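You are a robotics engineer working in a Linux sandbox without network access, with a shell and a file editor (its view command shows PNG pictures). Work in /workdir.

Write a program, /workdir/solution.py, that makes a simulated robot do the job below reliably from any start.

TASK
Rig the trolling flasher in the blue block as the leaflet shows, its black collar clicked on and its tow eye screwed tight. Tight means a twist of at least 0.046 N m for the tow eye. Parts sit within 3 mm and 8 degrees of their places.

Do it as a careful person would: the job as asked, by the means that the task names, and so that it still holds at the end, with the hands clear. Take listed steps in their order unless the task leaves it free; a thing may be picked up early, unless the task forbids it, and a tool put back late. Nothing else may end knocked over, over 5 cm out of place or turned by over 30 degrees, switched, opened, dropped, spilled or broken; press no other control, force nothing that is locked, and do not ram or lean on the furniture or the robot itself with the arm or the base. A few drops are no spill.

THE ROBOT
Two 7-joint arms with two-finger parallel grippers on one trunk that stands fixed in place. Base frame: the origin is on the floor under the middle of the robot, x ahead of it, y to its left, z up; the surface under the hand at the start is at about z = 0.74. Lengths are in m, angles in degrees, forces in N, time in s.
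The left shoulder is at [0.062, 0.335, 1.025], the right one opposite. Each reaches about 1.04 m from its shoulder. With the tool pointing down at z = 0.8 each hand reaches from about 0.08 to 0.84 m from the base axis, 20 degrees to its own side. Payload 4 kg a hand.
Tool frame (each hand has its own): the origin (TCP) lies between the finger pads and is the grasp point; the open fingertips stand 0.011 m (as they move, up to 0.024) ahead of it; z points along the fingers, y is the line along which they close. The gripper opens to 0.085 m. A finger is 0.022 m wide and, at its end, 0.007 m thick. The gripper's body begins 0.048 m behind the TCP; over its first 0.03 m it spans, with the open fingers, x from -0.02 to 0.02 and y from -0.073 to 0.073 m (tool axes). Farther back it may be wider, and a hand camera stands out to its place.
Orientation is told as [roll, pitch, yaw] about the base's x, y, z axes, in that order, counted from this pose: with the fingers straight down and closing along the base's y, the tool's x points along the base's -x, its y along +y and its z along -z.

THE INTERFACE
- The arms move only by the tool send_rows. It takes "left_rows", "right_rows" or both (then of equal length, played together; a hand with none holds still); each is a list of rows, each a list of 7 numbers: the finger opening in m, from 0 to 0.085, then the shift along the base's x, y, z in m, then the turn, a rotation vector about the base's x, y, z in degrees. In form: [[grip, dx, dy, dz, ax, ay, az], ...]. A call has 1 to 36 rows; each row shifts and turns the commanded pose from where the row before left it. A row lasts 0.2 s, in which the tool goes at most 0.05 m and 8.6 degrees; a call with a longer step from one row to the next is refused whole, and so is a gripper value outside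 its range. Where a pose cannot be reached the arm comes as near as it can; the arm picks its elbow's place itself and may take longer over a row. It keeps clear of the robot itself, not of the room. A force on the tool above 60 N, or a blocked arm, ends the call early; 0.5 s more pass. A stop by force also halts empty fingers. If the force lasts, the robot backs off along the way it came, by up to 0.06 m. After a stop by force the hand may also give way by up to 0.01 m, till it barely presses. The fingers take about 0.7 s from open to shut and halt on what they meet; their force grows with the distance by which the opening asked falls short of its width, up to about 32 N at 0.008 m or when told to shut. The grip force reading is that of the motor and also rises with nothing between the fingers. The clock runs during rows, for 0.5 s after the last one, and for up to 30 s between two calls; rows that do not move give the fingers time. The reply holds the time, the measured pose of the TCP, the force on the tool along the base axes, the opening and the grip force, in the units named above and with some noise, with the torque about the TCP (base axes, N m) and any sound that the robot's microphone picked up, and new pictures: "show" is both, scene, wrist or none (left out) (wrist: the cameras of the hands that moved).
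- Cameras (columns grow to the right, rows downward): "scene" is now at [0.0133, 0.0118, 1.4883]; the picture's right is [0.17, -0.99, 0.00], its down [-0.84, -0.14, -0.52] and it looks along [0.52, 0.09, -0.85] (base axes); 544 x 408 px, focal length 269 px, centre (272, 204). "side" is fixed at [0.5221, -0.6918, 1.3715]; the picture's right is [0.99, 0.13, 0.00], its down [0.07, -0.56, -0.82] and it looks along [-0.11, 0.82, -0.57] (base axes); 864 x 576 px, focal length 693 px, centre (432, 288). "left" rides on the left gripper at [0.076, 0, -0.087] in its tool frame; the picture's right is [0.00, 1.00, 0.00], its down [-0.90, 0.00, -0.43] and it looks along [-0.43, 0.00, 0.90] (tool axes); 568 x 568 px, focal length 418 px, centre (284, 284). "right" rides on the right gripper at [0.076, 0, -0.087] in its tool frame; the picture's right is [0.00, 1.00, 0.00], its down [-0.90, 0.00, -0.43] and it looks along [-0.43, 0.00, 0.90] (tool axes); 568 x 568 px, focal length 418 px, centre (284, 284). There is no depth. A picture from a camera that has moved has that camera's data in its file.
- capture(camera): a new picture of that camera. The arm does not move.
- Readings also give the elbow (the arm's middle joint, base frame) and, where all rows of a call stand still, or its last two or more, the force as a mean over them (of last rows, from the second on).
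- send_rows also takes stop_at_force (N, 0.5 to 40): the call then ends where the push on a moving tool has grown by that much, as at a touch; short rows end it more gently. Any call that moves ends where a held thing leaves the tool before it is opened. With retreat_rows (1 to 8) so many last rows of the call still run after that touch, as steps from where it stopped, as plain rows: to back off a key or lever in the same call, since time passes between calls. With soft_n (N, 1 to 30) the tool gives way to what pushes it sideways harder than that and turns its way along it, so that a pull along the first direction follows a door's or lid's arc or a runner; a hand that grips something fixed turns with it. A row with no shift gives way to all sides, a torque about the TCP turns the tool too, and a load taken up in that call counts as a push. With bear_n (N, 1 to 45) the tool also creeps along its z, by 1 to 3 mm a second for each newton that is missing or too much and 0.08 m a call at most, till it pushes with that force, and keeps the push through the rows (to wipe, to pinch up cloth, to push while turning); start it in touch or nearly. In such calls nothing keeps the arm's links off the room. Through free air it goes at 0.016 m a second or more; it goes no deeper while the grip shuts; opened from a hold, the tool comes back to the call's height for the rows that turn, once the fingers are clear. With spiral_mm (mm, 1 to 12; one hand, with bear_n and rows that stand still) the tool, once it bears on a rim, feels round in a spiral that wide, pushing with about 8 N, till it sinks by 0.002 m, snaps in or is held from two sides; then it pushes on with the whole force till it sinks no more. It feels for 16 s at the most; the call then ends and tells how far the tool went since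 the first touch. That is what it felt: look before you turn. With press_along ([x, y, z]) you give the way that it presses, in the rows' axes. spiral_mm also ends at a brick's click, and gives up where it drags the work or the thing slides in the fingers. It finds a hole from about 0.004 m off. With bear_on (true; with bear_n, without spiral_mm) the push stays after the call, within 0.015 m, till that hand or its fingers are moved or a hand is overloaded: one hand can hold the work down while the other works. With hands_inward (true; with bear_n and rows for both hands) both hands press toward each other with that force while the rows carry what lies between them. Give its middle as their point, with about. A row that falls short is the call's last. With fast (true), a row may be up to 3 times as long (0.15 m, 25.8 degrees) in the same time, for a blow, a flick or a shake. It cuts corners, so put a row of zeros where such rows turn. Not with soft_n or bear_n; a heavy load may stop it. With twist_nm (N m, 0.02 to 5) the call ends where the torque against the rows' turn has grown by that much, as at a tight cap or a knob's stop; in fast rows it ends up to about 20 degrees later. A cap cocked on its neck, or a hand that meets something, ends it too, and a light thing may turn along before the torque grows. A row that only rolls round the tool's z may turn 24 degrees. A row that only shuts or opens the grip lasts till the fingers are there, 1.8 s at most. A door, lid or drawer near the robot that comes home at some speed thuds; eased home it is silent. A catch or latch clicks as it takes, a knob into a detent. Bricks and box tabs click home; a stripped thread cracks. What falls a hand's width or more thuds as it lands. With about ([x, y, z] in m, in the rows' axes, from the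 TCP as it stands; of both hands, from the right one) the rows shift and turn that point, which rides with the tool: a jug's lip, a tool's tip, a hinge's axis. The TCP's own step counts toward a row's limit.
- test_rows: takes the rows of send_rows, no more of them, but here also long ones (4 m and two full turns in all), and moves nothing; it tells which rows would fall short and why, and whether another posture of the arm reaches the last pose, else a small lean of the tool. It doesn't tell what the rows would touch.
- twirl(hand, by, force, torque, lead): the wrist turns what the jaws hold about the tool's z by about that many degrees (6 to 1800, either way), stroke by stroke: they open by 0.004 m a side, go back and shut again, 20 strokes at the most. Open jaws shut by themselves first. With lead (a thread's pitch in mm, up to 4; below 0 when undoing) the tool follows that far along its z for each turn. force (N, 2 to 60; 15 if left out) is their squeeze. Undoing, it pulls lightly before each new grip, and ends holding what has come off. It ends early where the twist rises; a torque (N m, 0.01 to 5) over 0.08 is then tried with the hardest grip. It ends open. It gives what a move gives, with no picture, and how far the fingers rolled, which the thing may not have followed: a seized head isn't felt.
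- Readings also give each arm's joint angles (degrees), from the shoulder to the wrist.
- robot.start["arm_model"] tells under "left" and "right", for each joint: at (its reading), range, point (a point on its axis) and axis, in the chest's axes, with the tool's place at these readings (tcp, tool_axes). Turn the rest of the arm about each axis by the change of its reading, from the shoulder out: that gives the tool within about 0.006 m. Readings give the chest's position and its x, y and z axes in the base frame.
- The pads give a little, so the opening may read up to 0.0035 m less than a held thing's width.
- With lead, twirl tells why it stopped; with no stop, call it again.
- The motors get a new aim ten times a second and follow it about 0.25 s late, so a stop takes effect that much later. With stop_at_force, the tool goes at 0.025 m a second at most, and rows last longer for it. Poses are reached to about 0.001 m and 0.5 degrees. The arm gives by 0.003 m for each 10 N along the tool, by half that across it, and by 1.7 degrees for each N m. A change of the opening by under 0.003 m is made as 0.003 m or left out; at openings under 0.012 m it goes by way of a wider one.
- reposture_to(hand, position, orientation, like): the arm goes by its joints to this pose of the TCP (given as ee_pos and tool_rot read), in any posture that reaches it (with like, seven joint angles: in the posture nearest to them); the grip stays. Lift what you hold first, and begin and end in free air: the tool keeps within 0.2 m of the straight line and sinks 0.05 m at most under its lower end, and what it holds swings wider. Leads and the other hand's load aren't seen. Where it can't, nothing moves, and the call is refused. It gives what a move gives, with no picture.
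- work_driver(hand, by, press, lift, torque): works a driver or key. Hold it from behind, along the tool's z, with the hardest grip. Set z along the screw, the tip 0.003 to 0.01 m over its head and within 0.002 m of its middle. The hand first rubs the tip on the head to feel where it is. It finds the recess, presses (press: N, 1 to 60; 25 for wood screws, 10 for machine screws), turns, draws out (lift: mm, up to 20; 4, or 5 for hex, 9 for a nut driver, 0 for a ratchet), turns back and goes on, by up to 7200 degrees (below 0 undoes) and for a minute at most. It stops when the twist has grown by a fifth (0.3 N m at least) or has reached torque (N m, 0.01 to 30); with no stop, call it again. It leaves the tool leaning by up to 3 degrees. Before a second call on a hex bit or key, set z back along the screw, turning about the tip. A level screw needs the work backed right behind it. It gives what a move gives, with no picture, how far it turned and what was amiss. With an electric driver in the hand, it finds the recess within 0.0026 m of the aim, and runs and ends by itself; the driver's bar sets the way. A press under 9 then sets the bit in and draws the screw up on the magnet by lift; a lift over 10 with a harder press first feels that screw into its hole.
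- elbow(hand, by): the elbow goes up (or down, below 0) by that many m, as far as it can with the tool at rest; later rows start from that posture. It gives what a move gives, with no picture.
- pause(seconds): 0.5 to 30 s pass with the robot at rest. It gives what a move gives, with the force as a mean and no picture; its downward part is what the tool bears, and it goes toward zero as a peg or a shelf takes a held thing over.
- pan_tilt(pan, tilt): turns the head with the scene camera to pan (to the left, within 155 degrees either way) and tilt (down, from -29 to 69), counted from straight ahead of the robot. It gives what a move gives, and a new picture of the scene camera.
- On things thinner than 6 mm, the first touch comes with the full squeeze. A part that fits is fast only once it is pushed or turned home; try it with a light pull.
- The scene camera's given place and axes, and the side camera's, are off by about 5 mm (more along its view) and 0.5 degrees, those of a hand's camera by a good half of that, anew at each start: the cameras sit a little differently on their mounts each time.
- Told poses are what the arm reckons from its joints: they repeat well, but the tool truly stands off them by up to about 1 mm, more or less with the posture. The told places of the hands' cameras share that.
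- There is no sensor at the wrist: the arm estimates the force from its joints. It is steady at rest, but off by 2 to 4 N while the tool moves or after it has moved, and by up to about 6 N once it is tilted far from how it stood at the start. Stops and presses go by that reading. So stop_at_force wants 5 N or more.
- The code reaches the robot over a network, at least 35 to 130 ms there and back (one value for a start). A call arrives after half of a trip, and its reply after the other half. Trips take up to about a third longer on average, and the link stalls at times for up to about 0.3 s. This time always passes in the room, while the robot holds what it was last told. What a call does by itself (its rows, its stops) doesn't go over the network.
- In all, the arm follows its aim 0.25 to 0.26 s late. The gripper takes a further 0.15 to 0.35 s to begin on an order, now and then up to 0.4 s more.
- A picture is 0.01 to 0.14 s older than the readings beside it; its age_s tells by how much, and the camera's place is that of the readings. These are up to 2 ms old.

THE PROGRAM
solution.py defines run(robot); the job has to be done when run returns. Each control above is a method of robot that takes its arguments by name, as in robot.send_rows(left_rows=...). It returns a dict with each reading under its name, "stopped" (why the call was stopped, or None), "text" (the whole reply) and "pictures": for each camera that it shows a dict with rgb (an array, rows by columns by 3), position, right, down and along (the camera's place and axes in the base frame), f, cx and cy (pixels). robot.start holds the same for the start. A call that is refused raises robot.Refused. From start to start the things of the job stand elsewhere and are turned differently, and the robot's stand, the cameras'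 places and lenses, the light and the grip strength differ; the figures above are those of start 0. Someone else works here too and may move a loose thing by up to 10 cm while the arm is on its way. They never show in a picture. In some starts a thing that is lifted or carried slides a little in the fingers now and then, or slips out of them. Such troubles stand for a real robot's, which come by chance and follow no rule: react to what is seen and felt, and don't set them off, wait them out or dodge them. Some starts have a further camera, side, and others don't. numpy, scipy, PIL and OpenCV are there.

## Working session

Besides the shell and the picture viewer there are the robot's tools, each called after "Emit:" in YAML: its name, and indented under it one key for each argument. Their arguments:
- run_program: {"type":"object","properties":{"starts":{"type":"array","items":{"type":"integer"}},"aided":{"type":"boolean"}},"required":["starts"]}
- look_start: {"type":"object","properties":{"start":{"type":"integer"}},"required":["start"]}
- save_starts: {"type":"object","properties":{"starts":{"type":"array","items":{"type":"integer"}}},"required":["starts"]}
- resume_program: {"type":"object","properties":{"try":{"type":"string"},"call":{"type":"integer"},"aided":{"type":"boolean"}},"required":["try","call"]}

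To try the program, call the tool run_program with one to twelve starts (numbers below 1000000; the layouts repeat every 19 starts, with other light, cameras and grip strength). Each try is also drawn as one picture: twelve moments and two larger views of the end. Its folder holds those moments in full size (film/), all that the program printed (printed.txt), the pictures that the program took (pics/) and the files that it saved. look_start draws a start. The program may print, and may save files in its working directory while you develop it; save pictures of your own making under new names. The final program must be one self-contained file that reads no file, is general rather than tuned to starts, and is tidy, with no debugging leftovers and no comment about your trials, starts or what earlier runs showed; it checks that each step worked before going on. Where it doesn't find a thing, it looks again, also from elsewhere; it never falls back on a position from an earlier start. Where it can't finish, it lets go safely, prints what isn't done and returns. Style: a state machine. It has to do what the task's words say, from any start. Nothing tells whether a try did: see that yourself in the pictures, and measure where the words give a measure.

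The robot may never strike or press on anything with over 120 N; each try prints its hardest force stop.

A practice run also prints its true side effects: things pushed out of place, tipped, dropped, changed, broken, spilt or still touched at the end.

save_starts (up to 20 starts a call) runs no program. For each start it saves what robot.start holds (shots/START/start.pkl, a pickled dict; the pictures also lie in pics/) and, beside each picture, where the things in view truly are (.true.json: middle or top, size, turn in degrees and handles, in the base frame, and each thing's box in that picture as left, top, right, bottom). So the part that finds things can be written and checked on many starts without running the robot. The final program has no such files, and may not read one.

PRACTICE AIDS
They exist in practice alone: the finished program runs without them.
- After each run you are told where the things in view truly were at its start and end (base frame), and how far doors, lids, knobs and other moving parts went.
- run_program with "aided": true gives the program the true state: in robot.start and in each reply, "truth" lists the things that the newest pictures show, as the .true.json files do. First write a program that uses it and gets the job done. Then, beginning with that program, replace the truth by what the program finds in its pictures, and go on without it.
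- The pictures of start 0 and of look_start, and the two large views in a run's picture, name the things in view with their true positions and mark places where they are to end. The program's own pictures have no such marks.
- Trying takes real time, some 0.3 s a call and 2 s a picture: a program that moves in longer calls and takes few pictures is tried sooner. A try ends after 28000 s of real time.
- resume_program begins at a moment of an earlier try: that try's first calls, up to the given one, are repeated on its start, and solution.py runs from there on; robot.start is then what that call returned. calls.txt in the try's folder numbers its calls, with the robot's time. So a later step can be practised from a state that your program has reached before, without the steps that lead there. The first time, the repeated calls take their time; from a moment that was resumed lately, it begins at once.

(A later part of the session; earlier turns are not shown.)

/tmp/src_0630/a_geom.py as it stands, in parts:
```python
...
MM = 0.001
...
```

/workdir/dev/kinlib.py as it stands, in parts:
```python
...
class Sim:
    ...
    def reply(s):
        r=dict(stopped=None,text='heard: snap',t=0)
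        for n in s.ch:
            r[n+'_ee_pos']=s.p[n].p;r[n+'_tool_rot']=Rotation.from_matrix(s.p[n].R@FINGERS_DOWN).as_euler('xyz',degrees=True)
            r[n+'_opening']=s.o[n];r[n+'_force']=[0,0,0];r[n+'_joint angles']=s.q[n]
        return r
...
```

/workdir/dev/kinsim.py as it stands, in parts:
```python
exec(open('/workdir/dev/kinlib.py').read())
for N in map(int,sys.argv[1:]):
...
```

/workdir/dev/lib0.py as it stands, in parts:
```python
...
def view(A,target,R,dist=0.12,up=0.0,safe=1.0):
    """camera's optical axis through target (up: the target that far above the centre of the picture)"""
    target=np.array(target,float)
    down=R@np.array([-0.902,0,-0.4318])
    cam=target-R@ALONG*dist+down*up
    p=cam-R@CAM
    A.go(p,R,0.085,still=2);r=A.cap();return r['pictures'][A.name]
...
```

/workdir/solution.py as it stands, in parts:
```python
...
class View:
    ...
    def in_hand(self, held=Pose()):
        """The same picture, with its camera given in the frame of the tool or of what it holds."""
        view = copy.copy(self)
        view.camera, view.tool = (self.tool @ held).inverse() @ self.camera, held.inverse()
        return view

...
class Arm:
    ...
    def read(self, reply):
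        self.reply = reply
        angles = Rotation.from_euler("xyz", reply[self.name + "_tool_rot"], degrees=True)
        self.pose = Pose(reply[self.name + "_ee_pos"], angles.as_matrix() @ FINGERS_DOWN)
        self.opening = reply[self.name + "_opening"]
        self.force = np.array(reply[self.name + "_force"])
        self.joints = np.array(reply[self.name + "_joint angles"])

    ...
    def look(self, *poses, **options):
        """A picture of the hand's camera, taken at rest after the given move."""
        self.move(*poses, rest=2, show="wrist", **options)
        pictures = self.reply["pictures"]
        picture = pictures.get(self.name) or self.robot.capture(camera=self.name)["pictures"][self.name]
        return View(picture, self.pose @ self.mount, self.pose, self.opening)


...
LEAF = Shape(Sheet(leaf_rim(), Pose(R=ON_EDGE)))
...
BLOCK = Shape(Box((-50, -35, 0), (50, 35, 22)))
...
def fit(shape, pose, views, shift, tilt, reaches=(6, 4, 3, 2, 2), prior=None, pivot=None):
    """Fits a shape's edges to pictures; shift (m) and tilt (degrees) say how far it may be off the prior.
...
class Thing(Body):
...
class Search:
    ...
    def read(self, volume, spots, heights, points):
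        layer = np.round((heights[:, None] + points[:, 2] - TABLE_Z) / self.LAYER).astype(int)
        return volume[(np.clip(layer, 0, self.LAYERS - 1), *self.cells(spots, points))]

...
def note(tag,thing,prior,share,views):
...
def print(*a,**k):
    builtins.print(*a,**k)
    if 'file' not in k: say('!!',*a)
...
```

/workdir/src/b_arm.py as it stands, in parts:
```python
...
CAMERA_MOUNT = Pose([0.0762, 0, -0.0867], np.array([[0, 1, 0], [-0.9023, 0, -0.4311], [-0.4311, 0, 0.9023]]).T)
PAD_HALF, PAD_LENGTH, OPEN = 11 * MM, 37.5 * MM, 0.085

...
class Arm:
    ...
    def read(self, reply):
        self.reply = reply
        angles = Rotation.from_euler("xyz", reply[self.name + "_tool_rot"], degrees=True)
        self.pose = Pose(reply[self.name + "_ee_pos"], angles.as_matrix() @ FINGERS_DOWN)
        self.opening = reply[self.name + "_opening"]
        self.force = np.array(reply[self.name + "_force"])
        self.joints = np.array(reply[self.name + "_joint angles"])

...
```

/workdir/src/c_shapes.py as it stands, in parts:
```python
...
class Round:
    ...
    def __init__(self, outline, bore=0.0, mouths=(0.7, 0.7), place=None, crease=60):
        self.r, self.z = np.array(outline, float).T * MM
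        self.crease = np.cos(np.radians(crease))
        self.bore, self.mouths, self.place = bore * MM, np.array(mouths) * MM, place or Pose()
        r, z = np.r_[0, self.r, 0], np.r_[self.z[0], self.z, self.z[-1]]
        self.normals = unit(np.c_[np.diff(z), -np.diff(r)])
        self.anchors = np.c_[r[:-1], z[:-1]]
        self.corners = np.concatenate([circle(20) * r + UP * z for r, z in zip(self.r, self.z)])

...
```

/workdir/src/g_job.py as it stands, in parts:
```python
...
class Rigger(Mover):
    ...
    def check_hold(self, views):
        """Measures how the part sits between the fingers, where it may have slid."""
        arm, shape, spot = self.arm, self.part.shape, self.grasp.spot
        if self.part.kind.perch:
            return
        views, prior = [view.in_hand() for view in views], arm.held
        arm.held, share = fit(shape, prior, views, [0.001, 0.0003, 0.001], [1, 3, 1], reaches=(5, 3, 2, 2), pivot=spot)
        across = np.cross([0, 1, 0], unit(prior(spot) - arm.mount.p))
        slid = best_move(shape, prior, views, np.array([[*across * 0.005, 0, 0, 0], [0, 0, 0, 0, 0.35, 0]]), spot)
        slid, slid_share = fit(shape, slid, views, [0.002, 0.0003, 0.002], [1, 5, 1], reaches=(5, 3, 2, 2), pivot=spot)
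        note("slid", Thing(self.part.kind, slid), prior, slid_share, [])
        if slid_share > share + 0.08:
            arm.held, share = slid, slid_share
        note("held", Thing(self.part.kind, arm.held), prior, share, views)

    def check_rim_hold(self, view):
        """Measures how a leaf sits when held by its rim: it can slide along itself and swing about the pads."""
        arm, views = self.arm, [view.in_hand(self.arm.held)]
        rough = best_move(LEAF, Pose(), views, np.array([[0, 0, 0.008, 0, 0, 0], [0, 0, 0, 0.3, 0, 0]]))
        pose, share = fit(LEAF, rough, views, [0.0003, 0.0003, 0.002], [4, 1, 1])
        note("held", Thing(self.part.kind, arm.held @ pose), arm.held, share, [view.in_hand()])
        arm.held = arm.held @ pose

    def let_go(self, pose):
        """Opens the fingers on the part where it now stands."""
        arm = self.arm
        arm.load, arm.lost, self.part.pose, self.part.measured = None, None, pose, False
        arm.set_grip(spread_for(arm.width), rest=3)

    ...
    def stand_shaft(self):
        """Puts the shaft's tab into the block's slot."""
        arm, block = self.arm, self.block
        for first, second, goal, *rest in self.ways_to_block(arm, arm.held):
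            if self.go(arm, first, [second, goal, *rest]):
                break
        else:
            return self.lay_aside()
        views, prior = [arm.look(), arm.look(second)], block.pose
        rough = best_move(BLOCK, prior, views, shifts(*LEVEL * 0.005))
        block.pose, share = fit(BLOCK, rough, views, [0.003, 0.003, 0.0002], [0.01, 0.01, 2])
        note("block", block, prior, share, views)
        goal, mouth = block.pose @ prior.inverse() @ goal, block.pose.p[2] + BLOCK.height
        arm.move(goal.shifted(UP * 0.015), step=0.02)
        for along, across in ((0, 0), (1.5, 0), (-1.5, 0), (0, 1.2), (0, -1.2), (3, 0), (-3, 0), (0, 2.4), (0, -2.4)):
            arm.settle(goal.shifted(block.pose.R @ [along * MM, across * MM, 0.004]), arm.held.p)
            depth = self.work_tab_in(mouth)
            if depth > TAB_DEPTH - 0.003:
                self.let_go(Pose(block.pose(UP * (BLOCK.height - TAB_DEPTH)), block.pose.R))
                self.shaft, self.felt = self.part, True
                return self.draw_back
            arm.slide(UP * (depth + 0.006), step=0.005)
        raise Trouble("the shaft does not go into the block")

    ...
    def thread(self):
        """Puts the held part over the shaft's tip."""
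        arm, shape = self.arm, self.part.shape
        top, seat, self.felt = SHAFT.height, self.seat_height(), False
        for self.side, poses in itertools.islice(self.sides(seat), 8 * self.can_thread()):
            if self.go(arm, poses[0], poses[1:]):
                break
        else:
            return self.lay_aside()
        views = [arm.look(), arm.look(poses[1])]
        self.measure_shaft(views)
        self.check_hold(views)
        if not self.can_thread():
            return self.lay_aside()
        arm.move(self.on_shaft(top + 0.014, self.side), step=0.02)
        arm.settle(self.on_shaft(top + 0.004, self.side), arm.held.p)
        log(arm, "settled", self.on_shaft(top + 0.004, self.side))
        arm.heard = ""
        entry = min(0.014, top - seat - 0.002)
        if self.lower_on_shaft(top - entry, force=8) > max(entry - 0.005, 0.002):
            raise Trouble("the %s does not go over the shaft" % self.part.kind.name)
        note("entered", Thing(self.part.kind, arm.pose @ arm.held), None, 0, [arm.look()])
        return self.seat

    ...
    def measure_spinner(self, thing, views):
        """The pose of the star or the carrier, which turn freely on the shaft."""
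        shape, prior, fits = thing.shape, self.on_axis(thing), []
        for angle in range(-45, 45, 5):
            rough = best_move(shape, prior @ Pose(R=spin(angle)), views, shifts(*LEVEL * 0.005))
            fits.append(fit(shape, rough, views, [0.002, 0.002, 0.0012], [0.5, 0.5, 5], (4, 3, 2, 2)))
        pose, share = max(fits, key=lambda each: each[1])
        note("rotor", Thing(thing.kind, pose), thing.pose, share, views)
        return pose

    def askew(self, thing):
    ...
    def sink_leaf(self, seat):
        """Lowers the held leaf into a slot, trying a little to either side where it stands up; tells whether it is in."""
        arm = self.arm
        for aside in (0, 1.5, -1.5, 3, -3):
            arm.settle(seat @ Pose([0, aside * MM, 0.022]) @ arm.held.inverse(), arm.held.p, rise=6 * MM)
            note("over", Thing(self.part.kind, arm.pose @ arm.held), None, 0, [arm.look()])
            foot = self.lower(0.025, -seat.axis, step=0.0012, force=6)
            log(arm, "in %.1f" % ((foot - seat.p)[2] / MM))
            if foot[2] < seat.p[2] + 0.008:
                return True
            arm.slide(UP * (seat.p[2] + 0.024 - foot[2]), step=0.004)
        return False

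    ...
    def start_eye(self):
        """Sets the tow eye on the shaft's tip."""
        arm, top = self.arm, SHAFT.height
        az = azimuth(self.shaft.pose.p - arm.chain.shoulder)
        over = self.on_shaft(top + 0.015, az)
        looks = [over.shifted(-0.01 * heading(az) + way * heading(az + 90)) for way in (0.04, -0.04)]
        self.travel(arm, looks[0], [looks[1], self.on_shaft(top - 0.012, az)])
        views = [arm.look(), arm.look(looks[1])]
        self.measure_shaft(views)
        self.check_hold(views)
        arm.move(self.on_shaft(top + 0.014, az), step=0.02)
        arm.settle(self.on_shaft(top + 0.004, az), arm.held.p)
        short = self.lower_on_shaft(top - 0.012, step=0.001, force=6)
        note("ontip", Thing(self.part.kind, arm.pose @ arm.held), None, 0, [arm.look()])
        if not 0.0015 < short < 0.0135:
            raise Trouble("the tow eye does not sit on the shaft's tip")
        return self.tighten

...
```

```bash
cd /workdir; cp -r src dev/bak/src_pre026; python3 - <<'E'
import sys
sys.path.insert(0,'/workdir/dev'); from sub import sub
sub('g_job.py','''        block.pose, share = fit(BLOCK, rough, views, [0.003, 0.003, 0.0002], [0.01, 0.01, 2])
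        note("block", block, prior, share, views)
''','''        block.pose = fit(BLOCK, rough, views, [0.003, 0.003, 0.0002], [0.01, 0.01, 2])[0]
        note("block", block, prior, 0, views)
''')
sub('g_job.py','''        if slid_share > share + 0.08:
            arm.held, share = slid, slid_share
''','''        if slid_share > share + 0.08:
            arm.held = slid
''')
sub('g_job.py','''        pose, share = fit(LEAF, rough, views, [0.0003, 0.0003, 0.002], [4, 1, 1])
        note("held", Thing(self.part.kind, arm.held @ pose), arm.held, share, [view.in_hand()])
        arm.held = arm.held @ pose
''','''        arm.held = arm.held @ fit(LEAF, rough, views, [0.0003, 0.0003, 0.002], [4, 1, 1])[0]
        note("held", Thing(self.part.kind, arm.held), None, 0, [view.in_hand()])
''')
sub('g_job.py','''        pose, share = max(fits, key=lambda each: each[1])
        note("rotor", Thing(thing.kind, pose), thing.pose, share, views)
        return pose
''','''        note("rotor", Thing(thing.kind, max(fits, key=lambda each: each[1])[0]), thing.pose, max(each[1] for each in fits), views)
        return max(fits, key=lambda each: each[1])[0]
''')
sub('g_job.py','''        note("entered", Thing(self.part.kind, arm.pose @ arm.held), None, 0, [arm.look()])
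''','')
sub('g_job.py','''            note("over", Thing(self.part.kind, arm.pose @ arm.held), None, 0, [arm.look()])
''','')
sub('g_job.py','''        note("ontip", Thing(self.part.kind, arm.pose @ arm.held), None, 0, [arm.look()])
''','')
E
cat > dev/strip.py <<'E'
"""Builds the final solution from src: no notes, logs or checkpoints."""
import ast,glob,sys
text=''.join(open(f).read() for f in sorted(glob.glob('/workdir/src/*.py')))
lines=text.split('\n');drop=set()
for node in ast.walk(ast.parse(text)):
    if isinstance(node,ast.Expr) and isinstance(node.value,ast.Call) and getattr(node.value.func,'id',None) in('note','log','checkpoint','say'):
        drop|=set(range(node.lineno-1,node.end_lineno))
out='\n'.join(l for i,l in enumerate(lines) if i not in drop)
tree=ast.parse(out)
open(sys.argv[1] if len(sys.argv)>1 else '/workdir/solution.py','w').write(out)
# unused locals, globals and methods
names=[n for n in ast.walk(tree)]
loads={n.id for n in names if isinstance(n,ast.Name) and isinstance(n.ctx,ast.Load)}
attrs={n.attr for n in names if isinstance(n,ast.Attribute) and isinstance(n.ctx,ast.Load)}
for f in names:
    if isinstance(f,ast.FunctionDef):
        st={n.id for n in ast.walk(f) if isinstance(n,ast.Name) and isinstance(n.ctx,ast.Store)}|{a.arg for a in f.args.args}
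        ld={n.id for n in ast.walk(f) if isinstance(n,ast.Name) and isinstance(n.ctx,ast.Load)}
        un=st-ld-{'_','self'}
        if un: print('unused in',f.name,f.lineno,un)
        if f.name not in loads|attrs and not f.name.startswith('__') and f.name!='run': print('unused def',f.name)
for n in tree.body:
    if isinstance(n,ast.Assign):
        for t in ast.walk(n):
            if isinstance(t,ast.Name) and isinstance(t.ctx,ast.Store) and t.id not in loads: print('unused global',t.id)
    if isinstance(n,(ast.Import,ast.ImportFrom)):
        for a in n.names:
            if (a.asname or a.name) not in loads: print('unused import',a.name)
for a in {n.attr for n in names if isinstance(n,ast.Attribute) and isinstance(n.ctx,ast.Store)}-attrs: print('unused attr',a)
import builtins
defined={n.id for n in names if isinstance(n,ast.Name) and isinstance(n.ctx,ast.Store)}|{n.name for n in names if isinstance(n,(ast.FunctionDef,ast.ClassDef))}|{a.arg for n in names if isinstance(n,ast.arguments) for a in n.args+n.kwonlyargs+[x for x in(n.vararg,n.kwarg) if x]}|{a.asname or a.name for n in names if isinstance(n,(ast.Import,ast.ImportFrom)) for a in n.names}|{n.name for n in names if isinstance(n,ast.ExceptHandler)}
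print('undefined',loads-defined-set(dir(builtins)))
print(len(out.split('\n')),'lines;',sum(len(l)>120 for l in out.split('\n')),'over 120;',len(drop),'dropped')
E
python3 dev/strip.py /tmp/final.py; awk 'length>120{print FILENAME":"FNR": "length}' src/*.py | wc -l; python3 -m pyflakes --version; python3 -m pycodestyle --version; python3 -m black --version; cat dev/env.py; sed -n 1,200p dev/kinsim.py
```

```text
unused in edges 549 {'eye'}
unused in edges 571 {'eye'}
unused in thread 2273 {'shape'}
unused global PAD_LENGTH
unused attr anchors
unused attr force
undefined set()
2643 lines; 71 over 120; 31 dropped
72
import sys,glob
sys.path.insert(0,'/workdir/dev')
for _f in sorted(glob.glob('/workdir/src/*.py')): exec(compile(open(_f).read(),_f,'exec'))
exec(open('/workdir/dev/dbg.py').read())
from mont import mont
def section(v,c,half=22,z0=-3,z1=25,s=14,normal=None):
    """picture on the upright plane through c that faces the camera; c=(x,y,zbase)"""
    c=np.array(c,float);d=unit((c-v.camera.p)*[1,1,0]) if normal is None else normal;e=np.cross(d,UP)
    X,Z=np.meshgrid(np.arange(-half*s,half*s+1)/s,np.arange(z1*s,z0*s-1,-1)/s)
    im=cv2.remap(v.rgb,*v.project(c+X[...,None]*MM*e+Z[...,None]*MM*UP).astype(np.float32).transpose(2,0,1),cv2.INTER_CUBIC)
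    im=(255*(im/255.)**0.75).astype(np.uint8).copy()
    for x in range(-half//5*5+5,half+1,5):
        for z in range(0,z1+1,5): cv2.circle(im,(int((x+half)*s),int((z1-z)*s)),1,(0,255,255) if x and z else (255,0,255),-1)
    return im
def plan_view(v,c,half=22,s=10):
    c=np.array(c,float);X,Y=np.meshgrid(np.arange(-half*s,half*s+1)/s,np.arange(half*s,-half*s-1,-1)/s)
    im=cv2.remap(v.rgb,*v.project(c+np.dstack([X,Y,0*X])*MM).astype(np.float32).transpose(2,0,1),cv2.INTER_CUBIC)
    im=(255*(im/255.)**0.75).astype(np.uint8).copy()
    for x in range(-half//5*5+5,half+1,5):
        for z in range(-half//5*5+5,half+1,5): cv2.circle(im,(int((x+half)*s),int((half-z)*s)),1,(0,255,255) if x and z else (255,0,255),-1)
    return im
def overlay(v,shape,pose,half=None,s=3,more=()):
    c=v.project(pose(shape.middle));half=half or int(shape.radius*v.f/v.camera.local(pose(shape.middle))[2]*1.25)+6
    s=s if s>20 else s*2*half;k=s/(2*half)
    M=np.array([[k,0,(half-c[0])*k],[0,k,(half-c[1])*k]]);im=cv2.warpAffine(v.rgb,M,(int(s),int(s)),flags=cv2.INTER_CUBIC)
    for sh,po in ((shape,pose),*more):
        for u in seen_edges(sh,po,v)[1]: cv2.circle(im,tuple(np.round((M@np.r_[u,1])*16).astype(int)),20,(0,255,255),-1,cv2.LINE_AA,4)
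    return im
def survey_data(N):
    d=glob.glob('/workdir/runs/01[78]_start%d'%N)[0];p,R,T,names=pickle.load(open(d+'/survey.pkl','rb'))
    return Pose(p,R),[loadv(d+'/s%d'%i) for i in range(len(names))],names,T,loadv(d+'/scene')
NAMES={'green rig bead':'green bead','red rig bead':'red bead','rotor leaf':'leaf','flasher shaft':'shaft','star collar':'collar'}
def true_things(T):
    out=[];seen=[]
    for t in T:
        k=KINDS[NAMES.get(t['name'],t['name'])];R=spin(t['yaw'])
        if any(n==k.name and norm(np.array(c)-t['centre'])<.005 for n,c in seen): continue
        seen.append((k.name,t['centre']))
        if k.name=='shaft': R=np.array([[0,0,1],[-1,0,0],[0,-1,0.]]).T
        th=Thing(k,Pose(np.array(t['centre'])-R@k.shape.middle,R));th.tilt=t['tilt'];out.append(th)
    S=[t for t in out if t.kind.name=='shaft'][0].middle.copy();S[2]=BOARD_Z
    th=Thing(KINDS['block'],Pose(S+[0.076,-0.014,0],spin(90)));th.tilt=0
    return out+[th],S
exec(open('/workdir/dev/kinlib.py').read())
for N in map(int,sys.argv[1:]):
    t0=time.time();r,job=make(N)
    state=job.next_part;LOG.clear();n=0
    while state and n<160:
        try:
            if state==job.next_part and len(job.rig)<18: LOG.append('| '+ORDER[len(job.rig)][:7]+':')
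            state=state();n+=1
        except Trouble as e:
            LOG.append('\n  TROUBLE %s in %s %s lean %.0f\n'%(e,state.__name__,job.part.middle.round(3),lean(job.part.pose.axis)))
            if state==job.finish or len(job.rig)==0: break
            job.arm.load=None;job.leave(job.arm);job.part.pose=Pose(job.shaft.pose(UP*job.stack_height()),job.shaft.pose.R);job.part.slot=0;state=job.count_in()
    print(N,'%.0fs hops %d'%(time.time()-t0,r.hops),' '.join(LOG).replace('shut ','').replace('settled ','>'),flush=True)
python3.13: No module named pyflakes
python3.13: No module named pycodestyle
python3.13: No module named black
```

```bash
cd /workdir; python3 - <<'E'
import sys
sys.path.insert(0,'/workdir/dev'); from sub import sub
sub('g_job.py','''        arm, shape = self.arm, self.part.shape
        top, seat, self.felt''','''        arm = self.arm
        top, seat, self.felt''')
sub('b_arm.py','PAD_HALF, PAD_LENGTH, OPEN = 11 * MM, 37.5 * MM, 0.085','PAD_HALF, OPEN = 11 * MM, 0.085')
sub('c_shapes.py','''        self.anchors = np.c_[r[:-1], z[:-1]]
''','')
sub('b_arm.py','''        self.force = np.array(reply[self.name + "_force"])
''','')
E
grep -n "\.force\b\|PAD_LENGTH\|anchors" src/*.py dev/dbg.py dev/kinlib.py; awk 'length>120{print FILENAME":"FNR": "$0}' src/*.py | grep -v "note(\|log("; (timeout 550 python3 dev/kinsim.py 13 > /tmp/kin13.txt 2>&1 &) ; (timeout 550 python3 dev/kinsim.py 16 > /tmp/kin16.txt 2>&1 &)
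```

```text
src/b_arm.py:195:         """Whether the joints are off their stops, with the wrist bent the usual way and the upper arm not leaning back."""
src/b_arm.py:302:             self.move(aim.shifted([2 * MM, 2 * MM, rise]), *[aim.shifted(UP * rise * k / 6) for k in (3, 2, 1, 0)], rest=1)
src/c_shapes.py:183:             piece.draw(drawn, lambda points: (((pose @ piece.place)(points)[:, :2] - self.corner)[:, ::-1] / MM).astype(np.float32))
src/c_shapes.py:184:         self.distance = (cv2.distanceTransform(1 - drawn, cv2.DIST_L2, 5) - cv2.distanceTransform(drawn, cv2.DIST_L2, 5)) * MM
src/c_shapes.py:217: KEEL = Shape(Round([(7, 0), (9, 2.2), (9, 13.8), (7, 16)], BORE), face=Shape(Round([(9, 13.8), (7, 16)], BORE, crease=40)))
src/c_shapes.py:223:                 *[Sheet([(11.5, -1.7), (33, -1.7), (33, 1.7), (11.5, 1.7)], Pose(UP * 21 * MM, spin(angle))) for angle in (0, 90, 180, 270)])
src/c_shapes.py:225: HOOD = Shape(Round([(31, 0), (31, 8.3), (30.3, 9)], BORE, (0.7, 0)), Round([(7.8, 9), (7.8, 18.3), (7.1, 19)], BORE, (0, 0.7)))
src/c_shapes.py:242:     BLOCK: Shape(*[Box((near, -24, 0), (near + 12, 24, 8), Pose(R=spin(90 * k))) for k, near in enumerate((50, 35, 50, 35))]),
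src/c_shapes.py:323:     """Tries a grid spanned by two small moves (shift and turn), and gives the pose with the most contrast at its edges."""
src/c_shapes.py:333:             flow = np.stack([view.project(moved(u)(points)) - view.project(moved(-u)(points)) for u in np.eye(2)], 1) / 2
src/e2_survey.py:118:                 sums[k] += cv2.warpPerspective(seen if z > BOARD_Z - 3 * MM else beside, lens @ np.c_[[0, self.cell, 0], [self.cell, 0, 0], origin],
src/e2_survey.py:119:                                                self.counts[::-1].tolist(), flags=cv2.WARP_INVERSE_MAP | cv2.INTER_LINEAR)
src/e2_survey.py:139:         rough = self.read(inside, spots, floor, inner[:12]).mean(1) - self.read(outside, spots, floor, around[::8]).mean(1)
src/e2_survey.py:145:             merit = self.read(inside, spots, floor, inner).mean(1) * (1 - self.read(outside, spots, floor, around).mean(1))
src/e2_survey.py:153:         """Less for the places where a closer look has shown nothing, and for those far from the trail of a lost part."""
src/e2_survey.py:175:         """How well a part's outline encloses its colour, with bare ground round it. A mirror that lies shows some wood."""
src/e2_survey.py:233:         return fit(kind.shape, kind.shape.resting(axes, middle, BOARD_Z), self.views, [0.002, 0.002, 0.0005], [0.01, 0.01, 5], (3, 2, 2))[0]
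src/e2_survey.py:261:         for yaw, angle, roll in itertools.product(range(0, 180 if kind.reversible else 360, step), {90, kind.lying}, rolls):
src/e2_survey.py:279:             for roll, lift, odds in ((90, 0, 1), (90, 21, 0.9), (0, 0, 0.9), (30, 0, 0.9), (60, 0, 0.9), (120, 0, 0.9), (150, 0, 0.9))]
src/e2_survey.py:309:         points = pose(np.dstack([side * (radii * np.cos(angles) - 43.9), 0 * radii * angles, 40 + radii * np.sin(angles)]) * MM)
src/e_motion.py:43:         """The room that a posture has to spare: to the two walls, under the elbow, to trunk and shoulders, to tall things."""
src/e_motion.py:46:         limb, posts = np.concatenate([forearm, fist])[:, :2], np.array([[0, 0], *[each.chain.shoulder[:2] for each in self.arms]])
src/e_motion.py:61:         return all(min(self.bench.room(pose, boxes, cloud), self.bench.headroom(pose, boxes)) > margin for pose in poses)
src/f_grasp.py:6: ODD_HOLDS = ((0, 0), (0, 7), (0, -7), (0, 8.5), (0, -8.5), (25, -6), (25, -9), (38, -9), (-25, 9), (-36, 8))  # tilt, mm across the pads
src/f_grasp.py:24:             options.append((drop / MM + 4 * (miss / max(kind.rock, 5)) ** 2, pose.shifted(UP * (drop + 0.3 * MM)), stands))
src/f_grasp.py:69:         yield Grasp(part.pose, hand(angle, kind.tilt), spot, pinch_point(kind.width, kind.dip, kind.tilt), kind.width, 0, steady)
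src/f_grasp.py:76:     """Ways to take a fallen leaf: by its faces if it is steep, else across its widest part, where that has air under it."""
src/f_grasp.py:82:         for z, x, cover, width in np.array(by_rim if angle % 180 else by_faces) * MM if abs(closing) < 0.72 and fingers < -0.5 else ():
src/f_grasp.py:94:         ways = [(az, UP * kind.hold, kind.width) for az in toward + np.arange(0, 360, 180 if lean(pose.axis) < 160 else 30)]
src/f_grasp.py:105:                     grasp = Grasp(pose, pose.R.T @ hand(az, tilt), spot, pinch, width, max(0, 4 * MM - cover) / MM + abs(x) / 14)
src/f_grasp.py:110:                         hang = -grasp.tool(np.array([[-PAD_HALF, 0, fingertip(width)], [PAD_HALF, 0, fingertip(width)]]))[:, 2].min()
src/g_job.py:5: ORDER = ["shaft", "keel weight", "green bead", "star bush", "disc star", "collar", "red bead", "leaf carrier", "core tube",
src/g_job.py:126:         """Takes a thing off the bench. One that does not roll will be near the way from there to where it was missed."""
src/g_job.py:128:         self.trails[thing.kind] = np.r_[np.linspace(thing.middle, last(thing.shape.middle), 6), self.trails.get(thing.kind, np.zeros((0, 3)))]
src/g_job.py:144:             rough = best_move(kind.shape, kind.shape.resting(axes, thing.middle, BOARD_Z + kind.perch), views, shifts(*LEVEL * 0.006))
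src/g_job.py:150:             search.explain(*[body for body in self.bench.bodies(thing) if body.cloud[:, 2].max() > thing.middle[2] + 0.015 or not kind.perch])
src/g_job.py:206:                 gap = min(bench.room(pose.shifted(grasp.way_off * z), boxes, cloud) for z in (0, 0.012, 0.025, 0.045, 0.07))
src/g_job.py:209:                     options += [(cost + self.effort(arm, pose) - 3 * self.at_hand(arm, pose), arm, grasp) for arm in self.arms]
src/g_job.py:219:         yield from ((arm, grasp) for arm, grasp, pose in spare if self.reaches(arm, pose.shifted(grasp.way_off * 0.08), pose))
src/g_job.py:248:             views = [(arm, Pose(spot, hand(az, tilt))) for arm in self.arms for az in range(-180, 180, 30) for tilt in (10, 40)]
src/g_job.py:257:         """Openings, each with two poses over a pose of the hand, in which it touches nothing and its camera sees the part."""
src/g_job.py:260:                 lowest + np.arange(0, 0.1, 0.02), ((OPEN, 0.028, -0.02), (narrow, 0.04, 0), (narrow, -0.04, 0), (narrow, 0, 0))):
src/g_job.py:297:         if not arm.slide(up * ((pose.p - arm.pose.p) @ up), step=0.003, stop_at_force=10) and arm.pose.p[2] > pose.p[2] + 2.5 * MM:
src/g_job.py:301:         if not max(-0.004, -grasp.width / 2) < arm.opening - grasp.width < (0.003 if grasp.final or part.flat else 0.0075):
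src/g_job.py:351:         """Puts a part on a bare spot: upright if the hand can turn it so, else on its side. A leaf is tipped off its edge."""
src/g_job.py:390:             gap = min([gap] + [self.bench.room(goal.shifted(UP * z), boxes, cloud) for z in (0, 0.025, 0.05) if gap > 0])
src/g_job.py:448:             there = Thing(part.kind, bench.settled(part.shape, slide_path(part.middle, goal, goal)[-1] @ part.pose), True)
src/g_job.py:467:             return np.array([plan.outside(move.local(beside)).min(initial=0.03) for move in slide_path(part.middle, start, end, 0.008)])
src/g_job.py:473:         here, options, spots = (0, np.zeros(3)), [], [spot for spot, _ in self.free_spots(-0.02)[::2] if self.untried(spot)]
src/g_job.py:482:         vias = (via for _, via, goal in sorted(options, key=lambda option: option[0]) if free(here, via) and free(via, goal))
src/g_job.py:498:         sides = azimuth(part.pose.axis) + np.array([90, -90]) if part.shape is LEAF else part.pose.yaw + np.arange(0, 360, 15)
src/g_job.py:504:                     options += [(self.effort(arm, start) + self.strain(arm, path[-1]) + abs(tilt) / 10, arm, path) for arm in self.arms]
src/g_job.py:508:         """Slides a part that cannot be taken where it is under the fingertips; failing that, takes its neighbour away."""
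src/g_job.py:512:         for slide, opening in ((slide, opening) for slide in self.slides() for opening in (0.048,) * part.flat + (0.004,)):
src/g_job.py:522:         near = [thing for thing in self.bench.loose if thing is not part and not thing.kind.perch and norm(thing.middle - part.middle) < 0.17]
src/g_job.py:545:         """For either way round of the tab, the tool's poses: two to look from, at the slot's mouth, in it, and drawn back."""
src/g_job.py:658:                 cost = self.effort(arm, low) + max(self.strain(arm, pose) for pose in looks) + max(0, 0.02 - gap) / 0.003
src/g_job.py:661:                 options.append((cost, az, (looks[0].shifted(UP * 0.02), *looks, self.on_shaft(SHAFT.height, az), low, away)))
src/g_job.py:749:             pose = pinching(self.part.pose(UP * COLLAR.height) - back * MM * heading(self.side), hand(self.side, THREAD_TILT), corner)
src/g_job.py:779:         turns = [Thing(part.kind, part.pose @ Pose(R=spin(angle))) for angle in range(0, 90, 8 if part.shape in (STAR, CARRIER) else 90)]
src/g_job.py:780:         seen, part.pose = max([(presence(each, view, self.bench.board), each.pose) for each in turns], key=lambda each: each[0])
src/g_job.py:857:         """Lowers the held leaf into a slot, trying a little to either side where it stands up; tells whether it is in."""
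src/g_job.py:869:         """Turns the carrier by the leaf in the fingers: to bring an empty slot near, at last to square it with the block."""
src/g_job.py:908:         """Screws the tow eye on, and tells whether it has come tight. The hand drifts in this, so it is led back after."""
src/g_job.py:951:         """Looks at the finished rig from the side: do the star and the rotor stand as the leaflet shows them from above?"""
src/g_job.py:953:         ways = [(0, [Pose(self.shaft.pose.p + 0.11 * (UP - heading(az)), hand(az, THREAD_TILT)) for az in (first, first + 40)])
src/g_job.py:967:         options = [(cost + max(self.effort(arm, pose) for pose in poses), arm, poses) for cost, poses in ways for arm in self.arms]
src/g_job.py:977:         """Turns the rotor in line with the star, or else the star, which takes the rotor along, in line with the block."""
src/g_job.py:988:         for az, share, tilt in itertools.product(part.pose.yaw + first + np.arange(0, 360, 90), (1, 0.5, 0.3), (THREAD_TILT, 62)):
src/g_job.py:989:             start = pinching(part.pose.p + UP * height - radius * heading(az), hand(az, tilt), pinch_point(gap, 6 * MM, tilt))
src/g_job.py:1010:         """Gets clear. A part still in the fingers is tried again, at times with a new grip; a lost one is looked for."""
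```

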